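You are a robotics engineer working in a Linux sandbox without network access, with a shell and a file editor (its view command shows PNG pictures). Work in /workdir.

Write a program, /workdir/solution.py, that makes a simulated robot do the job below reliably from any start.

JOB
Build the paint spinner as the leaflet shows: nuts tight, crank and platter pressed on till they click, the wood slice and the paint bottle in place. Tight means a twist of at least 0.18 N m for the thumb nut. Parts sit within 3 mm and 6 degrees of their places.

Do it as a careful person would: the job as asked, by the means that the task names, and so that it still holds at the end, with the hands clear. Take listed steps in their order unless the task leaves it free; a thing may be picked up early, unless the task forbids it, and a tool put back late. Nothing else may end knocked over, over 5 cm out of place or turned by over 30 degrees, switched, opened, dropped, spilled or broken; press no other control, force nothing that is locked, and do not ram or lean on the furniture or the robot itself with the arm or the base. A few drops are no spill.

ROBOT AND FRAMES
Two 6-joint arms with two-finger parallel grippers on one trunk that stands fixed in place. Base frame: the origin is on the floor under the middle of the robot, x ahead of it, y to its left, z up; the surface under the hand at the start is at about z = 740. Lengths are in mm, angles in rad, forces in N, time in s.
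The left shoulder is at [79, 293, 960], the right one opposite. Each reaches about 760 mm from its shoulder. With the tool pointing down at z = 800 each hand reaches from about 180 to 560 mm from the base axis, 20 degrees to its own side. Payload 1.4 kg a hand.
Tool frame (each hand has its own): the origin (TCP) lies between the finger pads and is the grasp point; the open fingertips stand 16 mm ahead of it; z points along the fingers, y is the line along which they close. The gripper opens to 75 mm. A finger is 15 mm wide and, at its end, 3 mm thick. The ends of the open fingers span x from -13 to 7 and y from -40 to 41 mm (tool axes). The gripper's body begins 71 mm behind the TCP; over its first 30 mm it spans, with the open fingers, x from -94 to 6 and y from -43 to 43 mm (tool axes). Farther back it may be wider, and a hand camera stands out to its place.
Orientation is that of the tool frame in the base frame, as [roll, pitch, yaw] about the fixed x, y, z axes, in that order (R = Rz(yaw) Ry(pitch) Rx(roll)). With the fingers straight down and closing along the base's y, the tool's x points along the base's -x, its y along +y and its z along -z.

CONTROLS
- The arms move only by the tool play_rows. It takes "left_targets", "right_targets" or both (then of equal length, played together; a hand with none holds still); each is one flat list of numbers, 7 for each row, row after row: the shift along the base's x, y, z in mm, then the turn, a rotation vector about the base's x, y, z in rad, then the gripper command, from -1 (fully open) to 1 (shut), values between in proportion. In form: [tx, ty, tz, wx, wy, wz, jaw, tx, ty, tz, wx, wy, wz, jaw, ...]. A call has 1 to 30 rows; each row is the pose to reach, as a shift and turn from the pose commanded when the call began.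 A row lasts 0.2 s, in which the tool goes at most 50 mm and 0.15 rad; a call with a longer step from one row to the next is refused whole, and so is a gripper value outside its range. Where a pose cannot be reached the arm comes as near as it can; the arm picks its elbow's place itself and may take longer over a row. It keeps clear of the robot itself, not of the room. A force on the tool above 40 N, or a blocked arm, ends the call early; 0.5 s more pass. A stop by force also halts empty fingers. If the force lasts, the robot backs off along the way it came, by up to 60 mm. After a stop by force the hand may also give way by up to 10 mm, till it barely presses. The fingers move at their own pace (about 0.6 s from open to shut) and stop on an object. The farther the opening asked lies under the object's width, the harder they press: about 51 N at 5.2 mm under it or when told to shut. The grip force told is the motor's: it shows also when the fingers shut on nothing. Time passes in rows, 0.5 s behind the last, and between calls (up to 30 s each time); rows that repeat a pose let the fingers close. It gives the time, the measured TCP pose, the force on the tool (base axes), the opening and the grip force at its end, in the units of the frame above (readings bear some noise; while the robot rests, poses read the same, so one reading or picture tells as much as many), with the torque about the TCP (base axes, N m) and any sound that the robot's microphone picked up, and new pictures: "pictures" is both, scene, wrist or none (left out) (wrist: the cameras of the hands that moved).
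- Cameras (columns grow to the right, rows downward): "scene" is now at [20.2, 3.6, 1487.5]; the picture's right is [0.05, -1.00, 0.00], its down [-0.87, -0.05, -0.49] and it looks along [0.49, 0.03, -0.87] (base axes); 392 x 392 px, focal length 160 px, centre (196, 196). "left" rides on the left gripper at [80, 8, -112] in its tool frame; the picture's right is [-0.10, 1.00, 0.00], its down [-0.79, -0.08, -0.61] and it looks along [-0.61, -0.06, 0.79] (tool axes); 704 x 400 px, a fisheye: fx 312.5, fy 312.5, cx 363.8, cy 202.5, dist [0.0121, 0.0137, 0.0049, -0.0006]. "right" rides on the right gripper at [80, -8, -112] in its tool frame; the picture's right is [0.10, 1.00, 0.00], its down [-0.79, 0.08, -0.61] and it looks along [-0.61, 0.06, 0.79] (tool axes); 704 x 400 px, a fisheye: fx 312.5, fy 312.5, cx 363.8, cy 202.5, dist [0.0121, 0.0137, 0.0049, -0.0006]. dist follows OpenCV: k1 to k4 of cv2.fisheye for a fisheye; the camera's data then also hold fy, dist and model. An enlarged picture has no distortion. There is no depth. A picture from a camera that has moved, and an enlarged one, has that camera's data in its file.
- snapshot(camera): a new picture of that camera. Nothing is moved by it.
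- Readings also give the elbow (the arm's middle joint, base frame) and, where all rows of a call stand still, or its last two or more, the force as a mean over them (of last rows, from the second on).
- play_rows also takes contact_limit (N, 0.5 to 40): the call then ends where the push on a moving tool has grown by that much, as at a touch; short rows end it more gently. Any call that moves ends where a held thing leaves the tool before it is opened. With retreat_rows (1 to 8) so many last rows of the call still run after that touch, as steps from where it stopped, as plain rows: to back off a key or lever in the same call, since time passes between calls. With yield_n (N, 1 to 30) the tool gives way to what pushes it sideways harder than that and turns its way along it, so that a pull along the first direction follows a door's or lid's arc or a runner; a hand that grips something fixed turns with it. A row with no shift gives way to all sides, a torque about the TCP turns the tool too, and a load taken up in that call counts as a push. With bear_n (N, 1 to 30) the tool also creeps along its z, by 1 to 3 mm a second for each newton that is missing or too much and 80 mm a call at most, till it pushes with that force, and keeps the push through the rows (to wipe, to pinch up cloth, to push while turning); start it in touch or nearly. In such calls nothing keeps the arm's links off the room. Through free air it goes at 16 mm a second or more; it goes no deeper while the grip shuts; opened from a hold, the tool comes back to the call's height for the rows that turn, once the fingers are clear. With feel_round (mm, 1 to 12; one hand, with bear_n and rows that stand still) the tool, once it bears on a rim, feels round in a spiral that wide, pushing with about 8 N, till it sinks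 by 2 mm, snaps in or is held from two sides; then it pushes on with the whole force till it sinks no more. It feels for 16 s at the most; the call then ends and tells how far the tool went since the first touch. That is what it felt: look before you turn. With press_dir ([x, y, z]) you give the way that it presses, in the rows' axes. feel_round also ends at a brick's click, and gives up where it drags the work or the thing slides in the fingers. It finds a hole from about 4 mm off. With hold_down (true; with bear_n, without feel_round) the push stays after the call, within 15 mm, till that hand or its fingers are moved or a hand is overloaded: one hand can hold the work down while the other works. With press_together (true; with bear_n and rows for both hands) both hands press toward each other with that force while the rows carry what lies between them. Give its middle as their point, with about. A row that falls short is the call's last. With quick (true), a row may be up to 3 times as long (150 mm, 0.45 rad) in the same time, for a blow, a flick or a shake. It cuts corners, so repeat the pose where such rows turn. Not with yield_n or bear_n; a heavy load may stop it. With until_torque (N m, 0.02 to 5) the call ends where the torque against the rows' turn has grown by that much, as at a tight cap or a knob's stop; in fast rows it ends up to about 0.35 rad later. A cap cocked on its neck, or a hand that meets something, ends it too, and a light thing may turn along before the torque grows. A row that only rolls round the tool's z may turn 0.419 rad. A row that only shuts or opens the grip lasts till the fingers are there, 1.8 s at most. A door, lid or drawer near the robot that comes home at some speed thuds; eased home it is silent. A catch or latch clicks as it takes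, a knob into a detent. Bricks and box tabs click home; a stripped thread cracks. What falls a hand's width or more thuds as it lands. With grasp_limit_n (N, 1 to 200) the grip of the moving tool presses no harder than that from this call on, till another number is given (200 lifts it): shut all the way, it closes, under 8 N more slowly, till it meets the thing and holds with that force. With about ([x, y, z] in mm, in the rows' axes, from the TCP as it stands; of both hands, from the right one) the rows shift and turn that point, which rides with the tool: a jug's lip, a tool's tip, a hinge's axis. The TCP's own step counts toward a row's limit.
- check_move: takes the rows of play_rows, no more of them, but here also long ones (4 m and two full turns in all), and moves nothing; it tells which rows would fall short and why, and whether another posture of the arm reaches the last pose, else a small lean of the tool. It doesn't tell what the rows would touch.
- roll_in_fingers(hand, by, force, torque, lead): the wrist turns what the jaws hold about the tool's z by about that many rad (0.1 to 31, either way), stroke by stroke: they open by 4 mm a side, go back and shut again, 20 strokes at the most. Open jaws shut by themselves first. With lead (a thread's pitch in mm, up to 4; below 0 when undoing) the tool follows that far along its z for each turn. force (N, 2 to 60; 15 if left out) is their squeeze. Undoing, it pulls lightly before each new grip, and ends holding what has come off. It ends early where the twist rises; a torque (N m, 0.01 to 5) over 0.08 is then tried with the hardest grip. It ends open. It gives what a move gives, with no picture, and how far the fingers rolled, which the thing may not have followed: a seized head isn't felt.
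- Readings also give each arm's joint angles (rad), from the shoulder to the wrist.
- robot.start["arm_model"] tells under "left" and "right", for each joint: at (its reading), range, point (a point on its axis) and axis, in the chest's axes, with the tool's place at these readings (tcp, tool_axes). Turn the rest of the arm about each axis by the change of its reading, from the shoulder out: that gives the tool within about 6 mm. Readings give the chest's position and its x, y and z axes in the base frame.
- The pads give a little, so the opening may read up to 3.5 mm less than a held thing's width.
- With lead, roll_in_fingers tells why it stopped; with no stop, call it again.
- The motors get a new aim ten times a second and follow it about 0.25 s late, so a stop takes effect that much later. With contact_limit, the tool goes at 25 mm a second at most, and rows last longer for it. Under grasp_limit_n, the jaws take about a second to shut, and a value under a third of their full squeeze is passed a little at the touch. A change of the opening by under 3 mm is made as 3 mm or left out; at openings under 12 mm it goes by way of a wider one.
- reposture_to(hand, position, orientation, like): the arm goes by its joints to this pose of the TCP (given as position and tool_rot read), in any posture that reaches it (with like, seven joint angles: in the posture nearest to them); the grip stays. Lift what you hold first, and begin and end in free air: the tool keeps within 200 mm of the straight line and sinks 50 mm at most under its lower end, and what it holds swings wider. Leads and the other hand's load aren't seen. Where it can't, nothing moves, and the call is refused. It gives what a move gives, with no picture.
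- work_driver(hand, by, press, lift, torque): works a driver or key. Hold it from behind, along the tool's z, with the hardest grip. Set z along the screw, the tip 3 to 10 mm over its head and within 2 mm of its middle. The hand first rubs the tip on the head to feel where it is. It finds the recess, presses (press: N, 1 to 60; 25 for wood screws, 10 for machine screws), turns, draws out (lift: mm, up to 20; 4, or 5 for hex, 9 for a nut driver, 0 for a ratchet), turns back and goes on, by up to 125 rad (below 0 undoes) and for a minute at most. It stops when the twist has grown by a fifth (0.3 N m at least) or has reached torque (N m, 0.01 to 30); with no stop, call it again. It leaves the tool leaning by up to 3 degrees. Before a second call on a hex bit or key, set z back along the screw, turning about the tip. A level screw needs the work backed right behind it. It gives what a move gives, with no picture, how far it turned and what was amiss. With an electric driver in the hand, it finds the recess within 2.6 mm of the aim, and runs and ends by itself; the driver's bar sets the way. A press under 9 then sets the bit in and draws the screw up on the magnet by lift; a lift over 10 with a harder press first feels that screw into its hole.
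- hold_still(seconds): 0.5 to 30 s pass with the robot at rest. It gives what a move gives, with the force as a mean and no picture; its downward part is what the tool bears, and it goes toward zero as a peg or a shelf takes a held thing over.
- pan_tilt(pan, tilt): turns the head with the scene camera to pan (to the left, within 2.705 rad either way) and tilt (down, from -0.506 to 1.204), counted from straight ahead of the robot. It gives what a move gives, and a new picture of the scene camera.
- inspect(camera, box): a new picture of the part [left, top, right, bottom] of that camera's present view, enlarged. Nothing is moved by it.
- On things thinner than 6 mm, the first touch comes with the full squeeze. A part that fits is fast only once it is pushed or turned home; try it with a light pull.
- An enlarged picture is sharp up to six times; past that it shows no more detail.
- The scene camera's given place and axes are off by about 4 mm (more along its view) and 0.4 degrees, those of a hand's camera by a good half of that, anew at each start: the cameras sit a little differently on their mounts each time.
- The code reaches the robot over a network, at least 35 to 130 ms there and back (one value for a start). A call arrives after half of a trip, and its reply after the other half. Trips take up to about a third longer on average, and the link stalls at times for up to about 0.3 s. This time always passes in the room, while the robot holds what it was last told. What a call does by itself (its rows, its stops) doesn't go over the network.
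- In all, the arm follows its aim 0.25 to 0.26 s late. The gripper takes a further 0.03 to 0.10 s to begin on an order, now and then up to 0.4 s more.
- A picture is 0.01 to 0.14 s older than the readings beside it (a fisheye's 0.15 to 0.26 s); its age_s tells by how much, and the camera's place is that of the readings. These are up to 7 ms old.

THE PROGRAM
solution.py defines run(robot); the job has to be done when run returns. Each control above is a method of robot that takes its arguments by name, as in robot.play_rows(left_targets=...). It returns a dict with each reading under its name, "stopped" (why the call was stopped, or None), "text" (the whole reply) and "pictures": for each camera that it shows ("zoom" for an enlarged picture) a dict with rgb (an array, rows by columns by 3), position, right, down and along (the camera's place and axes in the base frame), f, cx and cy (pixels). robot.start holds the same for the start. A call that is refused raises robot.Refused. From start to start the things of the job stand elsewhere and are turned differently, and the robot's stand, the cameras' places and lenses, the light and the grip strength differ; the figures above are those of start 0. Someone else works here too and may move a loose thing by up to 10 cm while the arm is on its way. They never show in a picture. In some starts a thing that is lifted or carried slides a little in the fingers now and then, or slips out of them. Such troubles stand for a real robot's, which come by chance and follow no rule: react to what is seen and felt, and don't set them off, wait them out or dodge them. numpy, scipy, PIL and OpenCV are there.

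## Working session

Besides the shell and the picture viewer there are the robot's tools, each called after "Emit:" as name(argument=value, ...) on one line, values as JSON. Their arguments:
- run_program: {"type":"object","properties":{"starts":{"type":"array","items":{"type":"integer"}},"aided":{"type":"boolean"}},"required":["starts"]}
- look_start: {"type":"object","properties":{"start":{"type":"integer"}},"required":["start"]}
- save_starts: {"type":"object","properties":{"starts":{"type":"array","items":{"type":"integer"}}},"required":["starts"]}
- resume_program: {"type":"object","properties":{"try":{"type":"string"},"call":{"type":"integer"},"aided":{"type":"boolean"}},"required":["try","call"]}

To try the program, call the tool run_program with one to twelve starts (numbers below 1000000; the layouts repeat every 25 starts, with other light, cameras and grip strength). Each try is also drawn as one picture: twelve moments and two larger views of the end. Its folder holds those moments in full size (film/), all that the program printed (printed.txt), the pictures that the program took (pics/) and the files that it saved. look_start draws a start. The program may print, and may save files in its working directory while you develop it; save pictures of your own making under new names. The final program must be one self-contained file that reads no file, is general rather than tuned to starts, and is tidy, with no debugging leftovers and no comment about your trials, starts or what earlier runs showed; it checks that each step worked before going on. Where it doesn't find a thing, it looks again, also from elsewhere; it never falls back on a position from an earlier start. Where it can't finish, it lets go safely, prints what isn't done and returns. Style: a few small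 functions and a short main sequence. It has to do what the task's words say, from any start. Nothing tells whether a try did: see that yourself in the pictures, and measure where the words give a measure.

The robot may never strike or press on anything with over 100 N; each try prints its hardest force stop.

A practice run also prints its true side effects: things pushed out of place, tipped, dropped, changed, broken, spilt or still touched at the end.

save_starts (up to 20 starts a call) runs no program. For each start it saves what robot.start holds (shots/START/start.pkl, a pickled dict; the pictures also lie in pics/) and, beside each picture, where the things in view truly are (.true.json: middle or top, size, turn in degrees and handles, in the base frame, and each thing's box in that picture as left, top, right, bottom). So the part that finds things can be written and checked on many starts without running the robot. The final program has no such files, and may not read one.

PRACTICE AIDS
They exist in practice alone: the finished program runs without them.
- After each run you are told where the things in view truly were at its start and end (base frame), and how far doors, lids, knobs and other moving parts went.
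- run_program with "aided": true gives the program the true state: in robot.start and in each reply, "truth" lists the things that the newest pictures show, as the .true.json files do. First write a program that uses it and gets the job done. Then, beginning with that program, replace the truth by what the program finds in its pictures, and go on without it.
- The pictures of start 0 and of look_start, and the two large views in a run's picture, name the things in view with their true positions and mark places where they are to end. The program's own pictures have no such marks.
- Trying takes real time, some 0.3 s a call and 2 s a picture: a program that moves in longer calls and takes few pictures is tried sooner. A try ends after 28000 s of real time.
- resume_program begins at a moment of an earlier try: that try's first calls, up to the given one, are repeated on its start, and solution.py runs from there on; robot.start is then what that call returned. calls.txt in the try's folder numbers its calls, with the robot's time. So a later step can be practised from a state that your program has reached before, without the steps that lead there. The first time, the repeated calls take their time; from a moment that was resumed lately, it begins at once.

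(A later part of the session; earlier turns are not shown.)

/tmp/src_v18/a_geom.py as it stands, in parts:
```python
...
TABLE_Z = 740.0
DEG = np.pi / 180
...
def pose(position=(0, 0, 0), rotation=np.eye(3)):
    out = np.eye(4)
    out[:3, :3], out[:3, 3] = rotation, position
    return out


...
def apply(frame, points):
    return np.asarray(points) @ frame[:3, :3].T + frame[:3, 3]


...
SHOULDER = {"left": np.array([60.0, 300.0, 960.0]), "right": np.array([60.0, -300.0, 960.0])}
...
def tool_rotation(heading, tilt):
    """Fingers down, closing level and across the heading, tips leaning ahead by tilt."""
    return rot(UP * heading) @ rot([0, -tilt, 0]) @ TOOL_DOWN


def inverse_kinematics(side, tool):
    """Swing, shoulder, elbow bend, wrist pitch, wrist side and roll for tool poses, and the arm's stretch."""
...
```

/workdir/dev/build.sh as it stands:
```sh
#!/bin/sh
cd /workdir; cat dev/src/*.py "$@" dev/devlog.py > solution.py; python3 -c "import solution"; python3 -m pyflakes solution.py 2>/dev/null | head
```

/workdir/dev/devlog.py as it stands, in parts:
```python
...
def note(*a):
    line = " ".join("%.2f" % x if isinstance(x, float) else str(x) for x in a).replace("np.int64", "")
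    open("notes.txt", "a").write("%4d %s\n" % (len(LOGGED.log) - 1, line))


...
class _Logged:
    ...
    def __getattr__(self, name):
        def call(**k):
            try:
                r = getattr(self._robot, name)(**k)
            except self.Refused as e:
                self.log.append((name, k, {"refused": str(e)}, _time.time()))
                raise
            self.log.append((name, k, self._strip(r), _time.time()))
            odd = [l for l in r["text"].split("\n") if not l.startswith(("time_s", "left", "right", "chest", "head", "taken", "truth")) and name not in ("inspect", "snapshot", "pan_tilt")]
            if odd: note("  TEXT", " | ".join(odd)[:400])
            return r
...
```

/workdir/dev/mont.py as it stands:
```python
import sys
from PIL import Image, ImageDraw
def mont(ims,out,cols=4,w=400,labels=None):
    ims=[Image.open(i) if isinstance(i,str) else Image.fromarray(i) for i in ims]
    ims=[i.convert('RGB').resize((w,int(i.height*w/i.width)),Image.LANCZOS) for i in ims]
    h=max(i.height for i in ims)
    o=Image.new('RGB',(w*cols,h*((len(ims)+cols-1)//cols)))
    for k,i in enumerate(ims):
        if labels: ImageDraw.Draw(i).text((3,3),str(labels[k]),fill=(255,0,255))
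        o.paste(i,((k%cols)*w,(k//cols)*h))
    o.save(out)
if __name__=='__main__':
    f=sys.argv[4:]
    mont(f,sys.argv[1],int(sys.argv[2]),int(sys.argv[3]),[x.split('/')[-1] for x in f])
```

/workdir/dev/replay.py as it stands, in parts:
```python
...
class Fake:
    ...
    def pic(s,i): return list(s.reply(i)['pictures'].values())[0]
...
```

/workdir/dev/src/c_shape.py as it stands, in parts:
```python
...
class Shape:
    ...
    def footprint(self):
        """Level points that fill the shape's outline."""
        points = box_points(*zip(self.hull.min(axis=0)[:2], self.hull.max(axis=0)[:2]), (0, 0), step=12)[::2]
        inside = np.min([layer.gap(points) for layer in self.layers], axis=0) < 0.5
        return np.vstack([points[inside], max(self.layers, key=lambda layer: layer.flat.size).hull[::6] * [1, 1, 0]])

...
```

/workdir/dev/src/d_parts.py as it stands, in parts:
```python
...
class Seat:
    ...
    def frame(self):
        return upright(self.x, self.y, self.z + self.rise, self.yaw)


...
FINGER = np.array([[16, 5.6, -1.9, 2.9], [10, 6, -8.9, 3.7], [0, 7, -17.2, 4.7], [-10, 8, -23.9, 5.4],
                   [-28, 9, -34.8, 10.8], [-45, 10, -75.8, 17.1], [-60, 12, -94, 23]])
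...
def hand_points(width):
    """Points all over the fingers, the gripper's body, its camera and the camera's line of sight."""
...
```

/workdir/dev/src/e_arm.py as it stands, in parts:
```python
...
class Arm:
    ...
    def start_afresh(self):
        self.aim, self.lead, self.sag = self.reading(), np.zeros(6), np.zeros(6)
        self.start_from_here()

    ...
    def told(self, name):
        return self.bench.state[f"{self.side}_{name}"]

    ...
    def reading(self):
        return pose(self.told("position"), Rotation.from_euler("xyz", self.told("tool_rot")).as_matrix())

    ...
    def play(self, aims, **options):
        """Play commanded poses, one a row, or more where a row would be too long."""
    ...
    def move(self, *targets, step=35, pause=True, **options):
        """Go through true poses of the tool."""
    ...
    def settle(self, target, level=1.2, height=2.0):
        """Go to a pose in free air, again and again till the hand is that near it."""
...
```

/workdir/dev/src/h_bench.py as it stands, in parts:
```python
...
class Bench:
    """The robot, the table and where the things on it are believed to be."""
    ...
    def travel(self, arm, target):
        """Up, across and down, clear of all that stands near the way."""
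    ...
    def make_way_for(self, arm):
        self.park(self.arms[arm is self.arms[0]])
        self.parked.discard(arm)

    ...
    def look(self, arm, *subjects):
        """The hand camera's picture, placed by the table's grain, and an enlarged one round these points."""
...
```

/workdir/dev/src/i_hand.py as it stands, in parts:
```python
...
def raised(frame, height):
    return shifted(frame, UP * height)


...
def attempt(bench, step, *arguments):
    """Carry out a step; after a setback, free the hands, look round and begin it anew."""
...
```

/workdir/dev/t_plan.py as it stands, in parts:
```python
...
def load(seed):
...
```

```bash
cd /workdir; cat dev/t_plan.py dev/jl.py dev/lib.py dev/replay.py dev/samples.py dev/pics.py; ls /tmp/allT.pkl; ls runs/020_130 | head -20
```

```text
exec(open('dev/lib.py').read())
import json,os
SLIP=os.environ.get('SLIP','0')
NAMES={'spinner base':'base','thick washer':'washer','spacer sleeve':'sleeve','gear cover':'cover','bare wood slice':'wood slice','paint dropper bottle':'paint bottle'}
def load(seed):
    n=seed%25; rng=np.random.default_rng(seed)
    T=[]
    for f in glob.glob(f'shots/{n}/pics/*.true.json'):
        for t in json.load(open(f))['things']:
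            if not any(t['centre']==u['centre'] for u in T): T.append(t)
    B=Bench.__new__(Bench); B.things=[]; B.steps=leaflet_steps()
    for t in T:
        k=[k for k in KINDS if k.name==NAMES.get(t['name'],t['name'])][0]
        B.things.append(Thing(k,upright(*t['centre'][:2],TABLE_Z,t['yaw']*DEG)@pose((-11*(k is CRANK),0,0)),k.shape))
    B.arms=[]
    for sd in SHOULDER:
        sl=rng.normal(-3,13) if SLIP=='r' else float(SLIP)
        a=Arm.__new__(Arm); a.side=sd; a.misses=Counter(); a.slip=np.array([sl,0,0.]); a.twist=np.r_[0,0,0,sl/240,0,0]; B.arms.append(a)
    B.base=[t for t in B.things if t.kind is BASE][0]
    st=pickle.load(open(f'shots/{n}/start.pkl','rb')); B.table=TableMap([View(st['pictures']['scene'])])
    S=Survey(B.table); w=S.wooden()[:,300:1200].mean(axis=1); edge=np.flatnonzero(w>0.3)[0]
    edge=min(edge,min(apply(t.frame,t.shape.hull)[:,0].min() for t in B.things)-110)
    B.top=np.zeros(B.table.SHAPE,bool); B.top[int(edge):650,200:1320]=True; B.edge=edge+100
    if seed>=25:
        pool=[f for L in pickle.load(open('/tmp/allT.pkl','rb')) for k,f in L if k>1]
        B.things=[t for t in B.things if t.kind in (BASE,COVER)]
        for k in KINDS[2:]:
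            for _ in range(k.count):
                while True:
                    f=pool[rng.integers(len(pool))]; f=upright(*(f[:2,3]+rng.normal(0,8,2)),TABLE_Z,rng.uniform(-np.pi,np.pi))
                    if room_at(B.table,B.top,B.things,k.shape,f[None])[0]>20: break
                B.things.append(Thing(k,f,k.shape))
    return B
def show(B,im,col):
    for t in B.things:
        for l in t.shape.layers: cv2.polylines(im,[np.int32(B.table.cell(apply(t.frame,l.hull[:len(l.hull)//2]))[:,::-1])],True,col,2)
def tilt(c): return round(np.arccos(-c.grip[2,2])/DEG)
def tell(c): return f'{c.arm and c.arm.side[0]}{c.arm and tilt(c)}'+(f'({c.cost:.0f})' if c.cost>14 else '')
def nm(t): return t.kind.name.split()[-1][:3]
def where(t): return '@%d,%d,%d,r%d'%(*t.frame[:2,3],yaw_of(t.frame)/DEG,min(np.linalg.norm(t.frame[:2,3]-s[:2]) for s in SHOULDER.values()))
if __name__=='__main__':
  ims=[]
  for n in map(int,sys.argv[1:]):
    t0=time.time(); B=load(n); out=[f'{n} slips {B.arms[0].slip[0]:.0f},{B.arms[1].slip[0]:.0f}:']; im=np.dstack([B.top*60]*3).astype(np.uint8); show(B,im,(255,255,255))
    steps=B.steps; site=plan_site(B)
    if site is not B.base.frame:
        ko=[Thing(None,f,BASE.shape) for f in sweep(B.base.frame,site)]
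        for t in in_the_way(B,site):
            c=plan_aside(B,t,site,ko); out.append(f'aside-{nm(t)}:{tell(c)}')
            if np.isfinite(c.cost): t.frame=c.end
        c=Holds(B.arms,BASE,B.base.frame,B.things).carry_to(Holds(B.arms,BASE,site,B.others(B.base)))
        out.append(f'base:{tell(c)}'); B.base.frame=site
        show(B,im,(0,255,0))
    for t in B.loose():
        if walled_in(B,t):
            built=Thing(None,B.base.frame,assembly(steps)); c=plan_aside(B,t,built.frame,[built]); out.append(f'EARLY-{nm(t)}:{tell(c)}')
            if np.isfinite(c.cost): t.frame=c.end
    for s in steps:
        w=''
        for k in range(5):
            c=[(plan_carry(B,t,s),t) for t in B.things if t.kind is s.kind]
            if not c: w='?'; break
            c,t=min(c,key=lambda e:e[0].cost)
            if b:=blocker_of(B,t):
                c=plan_aside(B,b,B.base.frame,[Thing(None,t.frame,Shape(ring(0,1,120)))]); w+=f'BLOCK-{nm(b)}:'
                if np.isfinite(c.cost): t=b
            w+=tell(c)
            if not np.isfinite(c.cost): w+=where(t)
            if c.to_seat or not np.isfinite(c.cost): B.things.remove(t); break
            t.frame=c.end; w+='>'; cv2.polylines(im,[cv2.convexHull(np.int32(B.table.cell(apply(t.frame,t.shape.hull))[:,::-1]))],True,(255,0,0),2)
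        B.base.shape=Shape(*B.base.shape.layers,*(l.moved(s.frame()) for l in s.kind.shape.layers))
        if os.environ.get('ALL') or '(' in w or 'BL' in w or w.count('>')>1: out.append(nm(s)+':'+w)
    print(*out,f'[{time.time()-t0:.0f}s]',flush=True); ims.append(im[::-1,::-1][150:,150:-150])
  mont(ims,f'/tmp/o{sys.argv[1]}.png',3,600,sys.argv[1:])
exec(open('dev/lib.py').read())
run,side,a,b=sys.argv[1],sys.argv[2],int(sys.argv[3]),int(sys.argv[4])
L=pickle.load(open(run+'/log.pkl','rb'))[0]
for i in range(a,min(b+1,len(L))):
    e=L[i]; r=e[2]
    if e[0]=='play_rows' and side+'_targets' in e[1]:
        t=np.reshape(e[1][side+'_targets'],(-1,7))
        print(i,len(t),t[-1,:3].round(0),'pos',r[side+'_position'],'j',np.round(r[side+'_joint angles'],2),'F',r[side+'_contact_force'],'w',r[side+'_width'])
import sys,pickle,glob,time
sys.path.insert(0,'/workdir/dev')
for _f in sorted(glob.glob('/workdir/dev/src/*.py')): exec(compile(open(_f).read(),_f,'exec'))
from mont import mont
from replay import Fake
np.set_printoptions(precision=2,suppress=True,linewidth=170)
def grid_pic(view,T,ua,va,ur,vr,s=4,w=0,step=10):
    """rectify on the plane of frame T spanned by axes ua (right), va (down)"""
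    U,V=np.meshgrid(np.arange(ur[0],ur[1],np.sign(ur[1]-ur[0])/s),np.arange(vr[0],vr[1],np.sign(vr[1]-vr[0])/s))
    P=np.full(U.shape+(3,),float(w)); P[...,ua]=U; P[...,va]=V
    im=view.sample(view.rgb,view.project(apply(T,P))).copy()
    for k in range(int(min(ur))//step*step,int(max(ur))+1,step):
        c=int(abs(k-ur[0])*s); im[:,c:c+1]=im[:,c:c+1]*.6+(np.array([100,0,0]) if k==0 else np.array([0,100,100])); cv2.putText(im,str(k),(c+1,10),0,.3,(255,255,0))
    for k in range(int(min(vr))//step*step,int(max(vr))+1,step):
        c=int(abs(k-vr[0])*s); im[c:c+1]=im[c:c+1]*.6+(np.array([100,0,0]) if k==0 else np.array([0,100,100])); cv2.putText(im,str(k),(1,c+10),0,.3,(255,255,0))
    return im
def draw(view,shape,frame,im=None,col=(255,0,255),others=(),k=1,spacing=1.0):
    if im is None: im=cv2.resize(view.rgb,None,fx=k,fy=k,interpolation=cv2.INTER_CUBIC)
    p,t=shape.edges(frame,view,others,spacing)
    if len(p):
        for u in (view.project(apply(frame,p))+.5)*k-.5: cv2.circle(im,tuple(np.int32(u*8)),8,col,-1,cv2.LINE_AA,3)
    return im
def save(im,f='/tmp/o.png'): cv2.imwrite(f,np.clip(im,0,255).astype(np.uint8)[...,::-1])
def tiles_of(F):
    out=[]
    for i,e in enumerate(F.log):
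        if e[0]=='inspect' and e[1]['camera']=='scene': out.append(View(F.pic(i)))
        elif out: break
    return out
def note(*a): pass
class LOGGED: log=[0]
def shot(*a): pass
def checkpoint(*a): pass
import pickle, glob, numpy as np, cv2
class Refused(Exception): pass
class Fake:
    Refused=Refused
    def __init__(s,run):
        s.run=run; s.log,s.notes=pickle.load(open(run+'/log.pkl','rb')); s.i=0; s.files={}
        F={c:sorted(glob.glob(f'{run}/pics/*_{c}.png'),key=lambda f:int(f.split('/')[-1].split('_')[0])) for c in('scene','left','right','zoom')}
        for i,e in enumerate(s.log):
            for c in e[2].get('pictures',{}): s.files[i,c]=F[c].pop(0) if F[c] else None
        s.start=s.reply(0)
    def file(s,i): return [f for (j,c),f in s.files.items() if j==i][0]
    def pic(s,i): return list(s.reply(i)['pictures'].values())[0]
    def reply(s,i):
        r=dict(s.log[i][2]); r['pictures']={c:dict(p,rgb=cv2.imread(s.files[i,c])[...,::-1].copy()) for c,p in r.get('pictures',{}).items()}
        return r
    def __getattr__(s,name):
        def call(**k):
            s.i+=1
            if s.i>=len(s.log): raise SystemExit('end of log')
            if s.log[s.i][0]!=name: raise SystemExit(f'diverged at {s.i}: {name} vs {s.log[s.i][0]}')
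            if 'refused' in s.log[s.i][2]: raise Refused(s.log[s.i][2]['refused'])
            return s.reply(s.i)
        return call
exec(open('dev/lib.py').read())
import re
BY={k.name:k for k in KINDS}
def samples(run):
    """every recorded fit: what, kind, call, views, frame, share, tool, mounted seats"""
    F=Fake(run); S=pickle.load(open(run+'/shots.pkl','rb')); C=pickle.load(open(run+'/ckpt.pkl','rb')); L=[]; kind=None
    for l in open(run+'/notes.txt'):
        m=re.match(r'\s*\d+ CARRY (.*) (left|right)',l)
        if m: kind=m[1]
        m=re.match(r'\s*(\d+)\s+(see|grasp|SEATED|ABSENT) ?([a-z ]*?) ?\[.*\] (.*)$',l)
        if m: L.append((int(m[1]),m[2],m[3] or kind,float(m[4].split()[0 if m[2]=='grasp' else -1])))
    j=0
    for call,what,name,share in L:
        k=next((k for k in range(j,min(j+3,len(S))) if S[k][0][-1][0]==call and abs(S[k][2]-share)<.006),None)
        if k is None: continue
        j=k+1; out,frame,_=S[k]
        def make(out=out,call=call):
            side=F.log[call][1]['camera']; st=[e[2] for e in F.log[:call] if 'left_position' in e[2]][-1]; V=[]
            for i,fr,_ in out:
                v=View(F.pic(i)); v.frame=fr; T=fr@inv(C[0]['arms'][side=='right']['mount'])
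                for sg in (1,-1):
                    sec=finger_sections(st[side+'_width'],sg)
                    for p in zip(sec,sec[1:]): v.hide(apply(T,np.vstack(p)),int(v.focal/130))
                v.hide(apply(T,BODY),6); V.append(v)
            return V,T,st[side+'_gripper_force']>8
        def mounted(call=call):
            c=[c for c in C if c['call']<call]; steps=leaflet_steps()
            if not c: return []
            for s,y,r in zip(steps,c[-1]['yaws'],c[-1]['rises']): s.yaw,s.rise=y,r
            return steps[:c[-1]['done']]
        yield dict(run=run[-3:],call=call,what=what,kind=BY[name],frame=frame,share=share,make=make,mounted=mounted)
def allsamples(pat): return [s for r in sorted(glob.glob(pat)) for s in samples(r)]
exec(open('dev/lib.py').read())
F=Fake(sys.argv[1]); calls=[int(c) for c in sys.argv[2].split(',')]; cols=int(sys.argv[3]) if len(sys.argv)>3 else 2
mont([F.pic(c)['rgb'] for c in calls],'/tmp/o.png',cols,min(704,1400//cols),calls)
/tmp/allT.pklls: cannot access 'runs/020_130': No such file or directory
```

```bash
cd /workdir; cat > /tmp/oor.py <<'E'
import pickle,glob,numpy as np
for d in sorted(glob.glob('runs/01[89]*')+glob.glob('runs/020*')):
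    try: L=pickle.load(open(d+'/log.pkl','rb'))[0]
    except Exception as e: print(d,e); continue
    n=0
    for i,e in enumerate(L):
        r=e[2]
        ks=[k for k in r if 'reach' in k or 'short' in k]
        if ks:
            s=ks[0].split()[0]; n+=1
            if n<7: print(d[-7:],i,len(e[1].get(s+'_targets',[]))//7,s,str(r[ks[0]])[:230],r[s+'_position'],np.round(r[s+'_joint angles'],2))
    print(d,len(L),n)
E
python3 /tmp/oor.py
```

```text
runs/018_start100 1170 0
runs/018_start103 1218 0
runs/018_start106 1102 0
runs/018_start107 861 0
runs/018_start109 898 0
runs/018_start110 1177 0
runs/018_start112 1499 0
runs/018_start115 1136 0
runs/019_start14 630 0
runs/019_start17 802 0
runs/019_start2 236 0
runs/019_start8 459 0
runs/020_start126 886 0
runs/020_start127 1102 0
runs/020_start129 1040 0
tart130 1006 17 right row 9 (row 9: the arm would meet the robot's body; short by 7.0 mm and 0.017 rad) [212.5, -327.2, 882.6] [-0.24 -0.17  0.    2.38  0.97  1.56  0.16]
tart130 1010 3 right row 1 (row 1: the arm would meet the robot's body; short by 6.0 mm and 0.017 rad) [212.4, -327.2, 882.6] [-0.24 -0.17  0.    2.38  0.97  1.56  0.16]
tart130 1018 12 right row 9 (row 9: the arm would meet the robot's body; short by 8.0 mm and 0.0 rad) [221.3, -324.2, 843.6] [-0.12 -0.03  0.    2.44  0.78  1.58 -0.07]
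tart130 1022 3 right row 1 (row 1: the arm would meet the robot's body; short by 11.0 mm and 0.017 rad) [221.2, -324.1, 843.6] [-0.12 -0.03  0.    2.44  0.78  1.58 -0.07]
tart130 1032 16 right row 3 (row 3: joint 4 at its end (1 is at the shoulder); short by 22.0 mm and 0.017 rad) [224.0, -523.7, 1006.8] [-0.83  0.23  0.    1.48  1.53  1.57 -0.76]
tart130 1044 12 right row 1 (row 1: joint 4 at its end (1 is at the shoulder); short by 8.0 mm and 0.105 rad) [224.9, -525.0, 1006.9] [-0.83  0.23  0.    1.48  1.53  1.57 -0.78]
runs/020_start130 1090 8
runs/020_start133 176 0
runs/020_start136 967 0
runs/020_start139 1291 0
runs/020_start142 415 0
runs/020_start147 1083 0
tart149 466 3 right row 2 (row 2: joint 4 at its end (1 is at the shoulder); short by 5.0 mm and 0.0 rad) [426.1, -19.7, 827.5] [ 0.71  1.2   0.    0.57  1.48  1.55 -0.78]
tart149 481 2 right row 1 (row 1: joint 4 at its end (1 is at the shoulder); short by 7.0 mm and 0.017 rad) [428.4, -17.9, 833.7] [ 0.72  1.2   0.    0.56  1.48  1.57 -0.76]
tart149 498 3 right row 1 (row 1: joint 4 at its end (1 is at the shoulder); short by 5.0 mm and 0.0 rad) [438.8, -10.6, 837.2] [ 0.72  1.21  0.    0.51  1.47  1.57 -0.76]
tart149 503 3 right row 1 (row 1: joint 4 at its end (1 is at the shoulder); short by 6.0 mm and 0.0 rad) [429.7, -19.1, 825.6] [ 0.71  1.22  0.    0.55  1.48  1.56 -0.77]
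tart149 542 4 right row 3 (row 3: joint 4 at its end (1 is at the shoulder); short by 6.0 mm and 0.0 rad) [435.8, -14.5, 835.8] [ 0.71  1.2   0.    0.53  1.47  1.55 -0.77]
tart149 606 3 right row 2 (row 2: joint 4 at its end (1 is at the shoulder); short by 4.0 mm and 0.017 rad) [436.3, -13.8, 828.6] [ 0.71  1.23  0.    0.52  1.47  1.55 -0.78]
runs/020_start149 1054 21
```

```bash
cd /workdir; grep -B22 -m1 "SETBACK the fingers missed" runs/020_start133/notes.txt | cut -c1-170; echo; grep -B24 -m1 "SETBACK the fingers missed" runs/020_start142/notes.txt | cut -c1-170; ls dev/exp*; cat dev/expbase.py dev/exp6.py
```

```text
 136  hover [ 2.   1.8 20.2] [-0.1  0.2 -0.1]
 137   settle [0.4 0.3 0.6] [-0.  -0.3  0.2] [ 1.2 -0.2  0.7] [-0.  -0.2 -0. ]
 139   fix 139 ((297), 305) [14.5  4.2 -3. ] [ 3.   0.7 -0.3]
 140   grasp [-0.1  0.   0.1] [ 0.  -0.3  0.1] 0.82 20.50
 140   see base [-0.  -0.1  0.1] 0.02 ev0.70 0.71
 140  hover [-0.1 -0.4  6.4] [-0.1  0.1 -0.3]
 141   sink [ 0.2 -0.8 19.4] [-0.1, -0.1, 1.3]
 142   sink [-0.1 -0.1  6.3] [-1.5, 0.6, 1.0]
 143   sink [-0.1 -0.9 -0.7] [0.9, -0.8, 4.8]
 147   fix 147 ((336), 346) [14.6  3.9 -4.1] [ 3.1  0.7 -0.4]
 148   see base [-0.   0.   0.1] -0.03 ev0.69 0.72
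 148  SEATED washer [-0.4 -0.1  0.2] 0.43 0.95 0.60
 149 CHECKPOINT 2 resume call 149
 149 CARRY washer left 50.00 False [738.4 472.6] [380. 540.] 15.54
 152   fix 152 ((298), 308) [ 9.2 -1.  -3.1] [ 3.2  0.5 -0.5]
 153   see washer [0.  0.1 0.1] 0.43 ev0.56 0.84
 154   settle [0.8 1.1 5.5] [ 0.1 -0.3  0. ] [ 1.2 -0.2  0.7] [-0.  -0.2 -0. ]
 157   fix 157 ((136), 136) [ 7.8 -0.4 -2.7] [ 3.4  0.  -0.7]
 158   see washer [ 0.  -0.4 -0.1] -1.07 ev0.40 0.85
 159   settle [-3.9 -0.2 -3.9] [-0.2  0.8 -0. ] [ 1.2 -0.2  0.7] [-0.  -0.2 -0. ]
 160   settle [-2.   0.7 -1.7] [-0.1  0.4 -0. ] [ 0.4 -0.3 -0. ] [-0. -0. -0.]
 161  width 0.00 35.30 [5.6, 1.4, -0.7]
 161 SETBACK the fingers missed the washer

 396   sink [-0.8  0.2 -0.4] [-0.3, -0.3, 2.2]
 397   TEXT stops so far: 1, the hardest at 40 N
 398   TEXT stops so far: 1, the hardest at 40 N
 399   TEXT stops so far: 1, the hardest at 40 N
 400   fix 400 ((248), 254) [20.1 -8.2 -5.2] [5.2 1.6 2.3]
 401   see base [-0.3  0.1  0.1] -0.01 ev0.57 0.72
 401  SEATED sleeve [-0.3 -0.6 -0. ] 0.41 -1.16 0.56
 402   TEXT stops so far: 1, the hardest at 40 N
 402 CHECKPOINT 7 resume call 402
 402 CARRY sleeve left 55.00 False [757.   88.9] [ 420. -240.] 16.62
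 403   TEXT stops so far: 1, the hardest at 40 N
 404   TEXT stops so far: 1, the hardest at 40 N
 405   fix 405 ((296), 328) [15.9 -6.1 -5.1] [5.1 0.8 2. ]
 406   see sleeve [ 0.5  0.1 -0. ] 2.28 ev0.64 0.79
 407   TEXT stops so far: 1, the hardest at 40 N
 407   settle [ 1.5  1.  -0.4] [ 0.2 -0.2  0.4] [ 1.4 -0.4 -9.2] [ 0.1 -0.3 -0.2]
 408   TEXT stops so far: 1, the hardest at 40 N
 409   TEXT stops so far: 1, the hardest at 40 N
 410   fix 410 ((73), 73) [12.9 -5.3 -5.1] [5.  0.5 1.9]
 411   see sleeve [-0.4 -0.4  0.1] -2.45 ev0.52 0.81
 412   TEXT stops so far: 1, the hardest at 40 N
 412   settle [ 1.8 -0.6 -1.4] [-0.  -0.1  0. ] [ 1.4 -0.4 -9.2] [ 0.1 -0.3 -0.2]
 413   TEXT stops so far: 1, the hardest at 40 N
 413  width 0.00 43.20 [-3.8, 1.6, 0.0]
 413 SETBACK the fingers missed the sleeve
dev/exp2.py
dev/exp3.py
dev/exp4.py
dev/exp5.py
dev/exp6.py
dev/expbase.py
import numpy as np, pickle, time, os, cv2
from scipy.spatial.transform import Rotation as Ro
np.set_printoptions(precision=2,suppress=True,linewidth=170)
LOG=[]
DOWN=np.diag([-1.,1,-1])
def rv(v): return Ro.from_rotvec(v).as_matrix()
def lg(R): return Ro.from_matrix(R).as_rotvec()
def ori(yaw,tilt): return rv([0,0,yaw])@rv([0,-tilt,0])@DOWN
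class Bot:
    def __init__(s,robot):
        s.r=robot; s.last=robot.start; s.jaw={'left':-1,'right':-1}
        s.cmd={h:s.pose(h) for h in s.jaw}
    def pose(s,h): return np.array(s.last[h+'_position']),Ro.from_euler('xyz',s.last[h+'_tool_rot']).as_matrix()
    def call(s,name,tag=None,**k):
        r=getattr(s.r,name)(**k)
        if 'left_position' in r: s.last=r
        LOG.append(dict(name=name,tag=tag,k=k,r=r,cmd=dict(s.cmd),last={a:b for a,b in s.last.items() if a not in('pictures','text','truth')}))
        if r.get('stopped'): print('STOP',name,tag,r['stopped'])
        return r
    def go(s,T,tag=None,step=30,hold=1,**k):
        n=1
        for h,(p,R) in T.items():
            n=max(n,int(np.ceil(np.linalg.norm(p-s.cmd[h][0])/step)),int(np.ceil(np.linalg.norm(lg(R@s.cmd[h][1].T))/0.12)))
        for h,(p,R) in T.items():
            d=np.r_[p-s.cmd[h][0],lg(R@s.cmd[h][1].T)]
            k[h+'_targets']=[float(x) for i in range(1,n+1+hold) for x in np.r_[d*min(i,n)/n,s.jaw[h]]]
            s.cmd[h]=(np.array(p,float),R)
        return s.call('play_rows',tag,**k)
    def tiles(s):
        p=s.call('pan_tilt',pan=0.0,tilt=1.0)['pictures']['scene']
        def px(X):
            d=np.array(X)-p['position']; return p['cx']+p['f']*d@p['right']/(d@p['along']), p['cy']+p['f']*d@p['down']/(d@p['along'])
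        v0=px([790,0,740])[1]; v1=px([200,0,740])[1]; u0=px([400,620,740])[0]; u1=px([400,-620,740])[0]
        for v in np.arange(v0,v1-10,66):
            for u in np.arange(u0,u1-10,66): s.call('inspect','tile',camera='scene',box=[float(u),float(v),float(u+70),float(v+70)])
    def save(s): pickle.dump(LOG,open('log.pkl','wb'))


def feel(arm, target, width, force):
    def offset():
        return (arm.tool() @ arm.grasp - target)[:3, 3]
    t = arm.bench.state["time_s"]
    with suppress(Stopped):
        arm.play([arm.aim] * 2, bear_n=force, feel_round=width, press_dir=[0, 0, -1])
    note("  felt", width, force, offset(), arm.told("contact_force"), arm.bench.state["time_s"] - t)
    arm.start_afresh()
    arm.bench.call("hold_still", seconds=1)
    note("  after", offset(), arm.told("contact_force"))


def trials(bench, arm, seat):
    rng = np.random.default_rng(1)
    for k, (off, width, force) in enumerate([(0, 3, 8), (1.5, 3, 8), (2.5, 4, 8), (1.5, 2, 5), (1.5, 4, 5), (2.5, 6, 6)]):
        target = hover(bench, arm, seat)
        a = rng.uniform(0, 6.28); d = off * np.array([np.cos(a), np.sin(a), 0])
        offset = lambda: (arm.tool() @ arm.grasp - target)[:3, 3]
        arm.move(shifted(target, d + UP * (seat.entry + 3)) @ inv(arm.grasp), step=3)
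        arm.move(shifted(target, d + UP * (seat.entry - 7)) @ inv(arm.grasp), step=3)
        note("TRIAL", k, d, offset(), arm.told("contact_force"))
        if offset()[2] > seat.entry - 3:
            feel(arm, target, width, force)
        with suppress(Failure):
            views = bench.look(arm, apply(bench.base.frame @ seat.frame(), [[0, 0, 0]]))
            bench.check_grasp(arm, views); bench.find_again(arm, bench.base, views, 6)
            note("  IS", (inv(bench.base.frame @ seat.frame()) @ arm.held.frame)[:3, 3], (arm.held.frame - bench.base.frame @ seat.frame())[:3, 3])
        arm.start_from_here()
        arm.move(raised(arm.tool(), 20), step=5)
        note("  up", offset(), arm.told("contact_force"))


_mount = mount


def mount(bench, arm, seat):
    if seat.kind in (CRANK, PLATTER, SLICE) and not seat.tried:
        seat.tried = True
        trials(bench, arm, seat)
    _mount(bench, arm, seat)


def build(bench):
    attempt(bench, Bench.calibrate)
    attempt(bench, place_base)
    reach = lambda t: min(np.linalg.norm(t.frame[:2, 3] - s[:2]) for s in SHOULDER.values())
    far = lambda kind: max([reach(t) for t in bench.loose(kind)] + [0])
    S = bench.steps
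    with_crank = far(CRANK) > 540
    # far things first
    for thing in [t for t in bench.things if t.kind and reach(t) > 665]:
        seat = next(s for s in S if s.kind is thing.kind)
        try:
            carry = plan_carry(bench, thing, seat)
            if np.isfinite(carry.cost) and not carry.to_seat: carry_out(bench, thing, carry, seat)
            elif (pull := plan_drag(bench, thing)).arm: drag(bench, thing, pull)
        except Failure as e:
            note("SETBACK", e); back_off(bench); bench.survey()
    S[14].z += 2
    bench.steps = [S[0], S[3], S[11]] if with_crank else [S[2], S[5], S[13], S[14]]
    global meshing_yaw
    meshing_yaw = lambda bench, arm, seat, views: seat.yaw
    for seat in bench.steps:
        checkpoint(bench, S)
        attempt(bench, fit_part, seat)
TRIES = 2
```

```bash
cd /workdir; python3 - <<'E'
exec(open('dev/lib.py').read())
ims=[];lab=[]
for run,calls in (('runs/020_start133',(157,158)),('runs/020_start142',(410,411))):
    F=Fake(run)
    for c in calls: ims.append(F.pic(c)['rgb']); lab.append(f'{run[-3:]} {c}')
mont(ims,'/tmp/o.png',2,600,lab)
E
python3 dev/jl.py runs/020_start133 left 150 164;python3 dev/jl.py runs/020_start142 left 403 416
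```

```text
150 21 [265. 398. -21.] pos [719.3, 469.5, 799.5] j [-0.3   1.29  0.    0.73  0.22  1.32 -0.19] F [-1.2, -0.6, 1.6] w 36.5
154 3 [ 8.  7. -3.] pos [724.3, 473.6, 784.5] j [-0.3   1.37  0.    0.63  0.24  1.34 -0.18] F [4.7, 1.5, -1.5] w 36.5
155 3 [ -1.  -0. -15.] pos [727.2, 474.5, 782.0] j [-0.3   1.38  0.    0.63  0.22  1.34 -0.18] F [1.1, 0.2, 1.0] w 36.5
159 3 [ 3.  1. -8.] pos [730.5, 475.7, 770.9] j [-0.3   1.44  0.    0.56  0.22  1.33 -0.19] F [-5.2, -1.8, 0.7] w 36.5
160 2 [0. 0. 9.] pos [728.7, 474.9, 768.6] j [-0.3   1.43  0.    0.57  0.22  1.33 -0.19] F [4.4, 0.8, -0.6] w 36.5
161 3 [0. 0. 0.] pos [729.8, 474.0, 769.9] j [-0.3   1.43  0.    0.57  0.22  1.32 -0.19] F [5.6, 1.4, -0.7] w 0.0
162 3 [0. 0. 0.] pos [728.2, 473.8, 768.8] j [-0.3   1.43  0.    0.58  0.22  1.32 -0.2 ] F [-0.2, 0.9, -1.6] w 14.0
163 6 [ 3. -1. 48.] pos [727.8, 472.6, 806.0] j [-0.3   1.36  0.    0.57  0.3   1.32 -0.2 ] F [-2.2, 0.2, -1.2] w 14.0
164 21 [-532.   78.  146.] pos [200.0, 551.6, 963.1] j [-1.04  0.17  0.    1.7   1.21  1.57 -0.13] F [0.4, 1.3, -0.7] w 14.0
403 19 [264.  23.  -7.] pos [735.1, 92.7, 834.1] j [ 0.3   1.26  0.    0.75  0.08  1.58 -0.01] F [0.6, -0.7, 0.6] w 31.7
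407 3 [ 7. -1. -2.] pos [739.4, 92.1, 818.9] j [0.31 1.33 0.   0.65 0.11 1.63 0.02] F [-5.7, 2.6, 0.8] w 31.7
408 4 [ -2.   1. -26.] pos [739.8, 92.5, 801.5] j [0.31 1.37 0.   0.66 0.07 1.63 0.02] F [2.3, 0.0, 1.1] w 31.7
412 3 [ 6.  3. -5.] pos [741.9, 94.1, 788.7] j [ 0.3   1.41  0.    0.62  0.07  1.6  -0.01] F [-5.6, 1.1, 0.2] w 31.7
413 3 [0. 0. 0.] pos [742.6, 94.2, 790.1] j [ 0.3   1.41  0.    0.61  0.07  1.59 -0.01] F [-3.8, 1.6, 0.0] w 0.0
414 3 [0. 0. 0.] pos [743.9, 93.6, 793.4] j [ 0.3   1.41  0.    0.6   0.08  1.59 -0.01] F [-4.5, 0.4, 1.0] w 14.1
```

View /tmp/o.png

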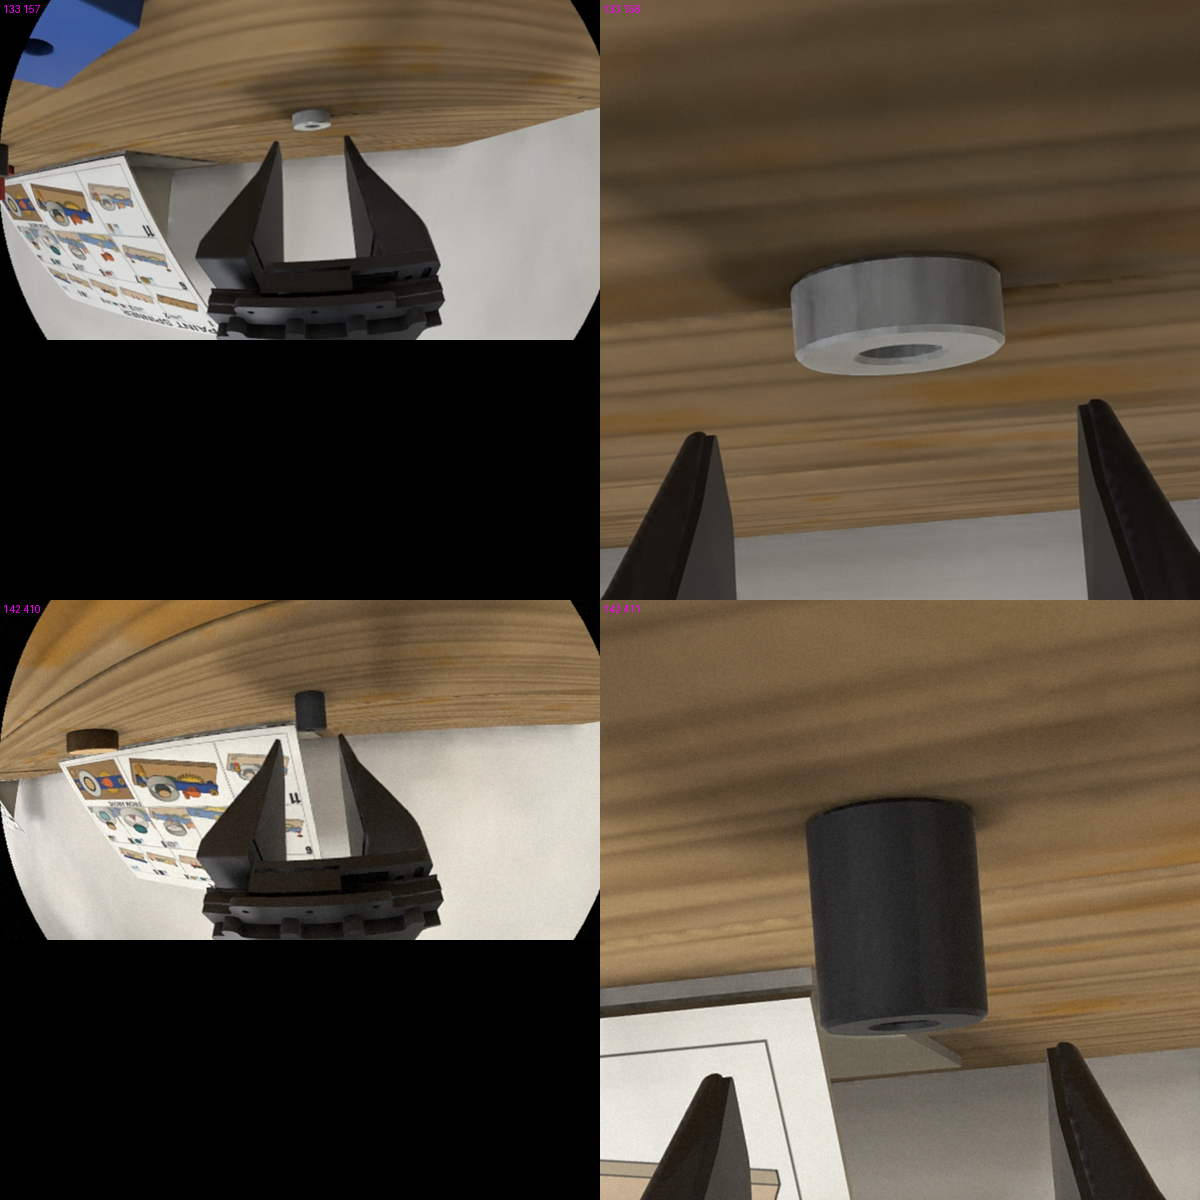

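```bash
cd /workdir; python3 - <<'E'
import re
s=open('dev/devlog.py').read()
s=s.replace('''if not l.startswith(("time_s", "left", "right", "chest", "head", "taken", "truth")) and name''','''if ("out of reach" in l or not l.startswith(("time_s", "left", "right", "chest", "head", "taken", "truth", "stops so far"))) and name''')
open('dev/devlog.py','w').write(s)
E
cat > dev/exp7.py <<'E'


def build(bench):
    attempt(bench, Bench.calibrate)
    reach = lambda t: min(np.linalg.norm(t.frame[:2, 3] - s[:2]) for s in SHOULDER.values())
    # a free lane
    best = None
    for arm in bench.arms:
        for a in np.arange(-50, 51, 5) * DEG:
            tip = SHOULDER[arm.side][:2] + 690 * np.array([np.cos(a), np.sin(a)])
            if abs(tip[1]) > 560: continue
            tool = pose((*tip, TABLE_Z + 10), tool_rotation(a, 62 * DEG))
            pts = apply(tool, hand_points(40))
            gap = min(np.linalg.norm(pts[:, None, :2] - apply(t.frame, t.shape.footprint())[:, :2], axis=2).min() for t in bench.things)
            if best is None or gap > best[0]: best = gap, arm, a, tip
    gap, arm, a, tip = best
    note("LANE", gap, arm.side, a / DEG, tip)
    bench.make_way_for(arm); arm.opening = 36
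    corner = np.array([FINGER[0, 1], 0, FINGER[0, 0]])
    def at(tilt, h):
        R = tool_rotation(a, tilt * DEG)
        return pose(np.r_[tip, TABLE_Z + h] - R @ corner, R)
    bench.travel(arm, at(50, 60))
    for tilt in (57, 62, 67, 72):
        h0 = 88 * np.sin(tilt * DEG) - 114 * np.cos(tilt * DEG)
        arm.move(at(tilt, h0 + 30), step=10)
        bench.look(arm, [[*tip, TABLE_Z]])
        arm.settle(at(tilt, h0 + 14), 2, 3)
        bench.look(arm, [[*tip, TABLE_Z]])
        for h in np.arange(h0 + 8, -14, -4):
            arm.move(at(tilt, h), step=2)
            T = arm.tool()
            note("DOWN", tilt, "asked %.1f tip %.1f camera %.1f tilt %.1f" % (h, apply(T, corner)[2] - TABLE_Z, (T @ arm.mount)[2, 3] - TABLE_Z, np.arccos(-T[2, 2]) / DEG), arm.told("contact_force"), arm.told("moment"))
            if apply(T, corner)[2] - TABLE_Z > h + 11 or arm.told("contact_force")[2] > 6: break
        bench.look(arm, [[*tip, TABLE_Z]])
        T = arm.tool()
        note("AT", tilt, "tip %.1f camera %.1f tilt %.1f" % (apply(T, corner)[2] - TABLE_Z, (T @ arm.mount)[2, 3] - TABLE_Z, np.arccos(-T[2, 2]) / DEG))
        arm.move(at(tilt, h0 + 40), step=8)
    # full stretch
    for r in range(700, 760, 6):
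        tip = SHOULDER[arm.side][:2] + r * np.array([np.cos(a), np.sin(a)])
        arm.reaches = lambda *_: True
        arm.play([pose(-arm.slip) @ at(57, 40)] * 3)
        note("OUT", r, inverse_kinematics(arm.side, arm.aim)[1], inverse_kinematics(arm.side, arm.reading())[1], arm.told("joint angles"), arm.told("contact_force"))
        if any("reach" in k for k in bench.state): break
    del arm.reaches
    arm.start_afresh()
    arm.move(raised(at(50, 80), 0), step=10)
E
dev/build.sh dev/exp7.py
```

```text
(no output)
```

Emit:
run_program(starts=[8,17])

```text
start 8: the program ran to its end; ended at 133 s after 115 calls; force stops 0; side effects: none; picture: runs/021_start8/film.png
truly, at the start (base frame, mm): spinner base middle [548.0, 105.0, 770.0], turned -96.0 degrees; thick washer middle [438.0, 303.0, 744.0], turned -58.0 degrees; large gear middle [463.0, 483.0, 759.0], turned 179.0 degrees; thick washer middle [360.0, 126.0, 744.0], turned 177.0 degrees; medium gear middle [601.0, 315.0, 750.0], turned -123.0 degrees; thick washer middle [740.0, 469.0, 744.0], turned 122.0 degrees; small gear middle [728.0, 125.0, 759.0], turned 55.0 degrees; spacer sleeve middle [675.0, 254.0, 751.0], turned -133.0 degrees; spacer sleeve middle [481.0, 294.0, 751.0], turned -103.0 degrees; gear cover middle [425.0, 90.0, 746.0], turned -90.0 degrees; splash guard middle [615.0, -197.0, 757.0], turned -81.0 degrees; bare wood slice middle [404.0, -209.0, 748.0], turned 145.0 degrees; paint dropper bottle middle [514.0, -408.0, 779.0], turned -98.0 degrees; thumb nut middle [482.0, -202.0, 746.0], turned 120.0 degrees; thumb nut middle [480.0, -331.0, 746.0], turned 138.0 degrees; crank middle [437.0, -105.0, 759.0], turned 170.0 degrees
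truly, at the end (base frame, mm): spinner base middle [548.0, 105.0, 770.0], turned -96.0 degrees; thick washer middle [438.0, 303.0, 744.0], turned -58.0 degrees; large gear middle [463.0, 483.0, 759.0], turned 179.0 degrees; thick washer middle [360.0, 126.0, 744.0], turned 177.0 degrees; medium gear middle [601.0, 315.0, 750.0], turned -123.0 degrees; small gear middle [728.0, 125.0, 759.0], turned 55.0 degrees; spacer sleeve middle [675.0, 254.0, 751.0], turned -133.0 degrees; gear cover middle [425.0, 90.0, 746.0], turned -90.0 degrees; splash guard middle [615.0, -197.0, 757.0], turned -81.0 degrees; bare wood slice middle [404.0, -209.0, 748.0], turned 145.0 degrees; paint dropper bottle middle [514.0, -408.0, 779.0], turned -98.0 degrees; thumb nut middle [482.0, -202.0, 746.0], turned 120.0 degrees; thumb nut middle [480.0, -331.0, 746.0], turned 138.0 degrees; crank middle [437.0, -105.0, 759.0], turned 170.0 degrees; platter middle [698.0, -61.0, 750.0], turned 90.0 degrees
The paint spinner is built.
real time 128, cpu 42, rss 350

start 17: the program ran to its end; ended at 144 s after 114 calls; force stops 1, the hardest at 40 N; side effects: none; picture: runs/021_start17/film.png
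truly, at the start (base frame, mm): spinner base middle [594.0, -89.0, 770.0], turned -90.0 degrees; thick washer middle [712.0, 321.0, 744.0], turned 139.0 degrees; large gear middle [711.0, 210.0, 759.0], turned -83.0 degrees; thick washer middle [396.0, 266.0, 744.0], turned -75.0 degrees; medium gear middle [513.0, 406.0, 750.0], turned 177.0 degrees; thick washer middle [548.0, 96.0, 744.0], turned -89.0 degrees; small gear middle [462.0, 148.0, 759.0], turned 170.0 degrees; spacer sleeve middle [612.0, 285.0, 751.0], turned 174.0 degrees; gear cover middle [473.0, -38.0, 746.0], turned -86.0 degrees; splash guard middle [432.0, -458.0, 757.0], turned 168.0 degrees; bare wood slice middle [728.0, -87.0, 748.0], turned 156.0 degrees; paint dropper bottle middle [479.0, -242.0, 779.0], turned 0.0 degrees; thumb nut middle [536.0, -347.0, 746.0], turned -18.0 degrees; thumb nut middle [565.0, -399.0, 746.0], turned -141.0 degrees; crank middle [444.0, -308.0, 759.0], turned -65.0 degrees; platter middle [641.0, -294.0, 750.0], turned 146.0 degrees
truly, at the end (base frame, mm): spinner base middle [594.0, -89.0, 770.0], turned -90.0 degrees; large gear middle [711.0, 210.0, 759.0], turned -83.0 degrees; medium gear middle [513.0, 406.0, 750.0], turned 177.0 degrees; small gear middle [462.0, 148.0, 759.0], turned 170.0 degrees; gear cover middle [473.0, -38.0, 746.0], turned -86.0 degrees; splash guard middle [432.0, -458.0, 757.0], turned 168.0 degrees; bare wood slice middle [728.0, -87.0, 748.0], turned 156.0 degrees; paint dropper bottle middle [479.0, -242.0, 779.0], turned 0.0 degrees; thumb nut middle [536.0, -347.0, 746.0], turned -18.0 degrees; thumb nut middle [565.0, -399.0, 746.0], turned -141.0 degrees; crank middle [444.0, -308.0, 759.0], turned -65.0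 degrees; platter middle [641.0, -294.0, 750.0], turned 146.0 degrees
Not finished: stopped in row 3 (left hand): the force on the tool passed its limit at 40 N (the readings are from after the stop); the commanded pose is now the measured one. Not fitted: washer, washer, washer, large gear, medium gear, small gear, sleeve, sleeve, cover, thumb nut, thumb nut, crank, splash guard, platter, wood slice, paint bottle.
real time 131, cpu 41, rss 359
```

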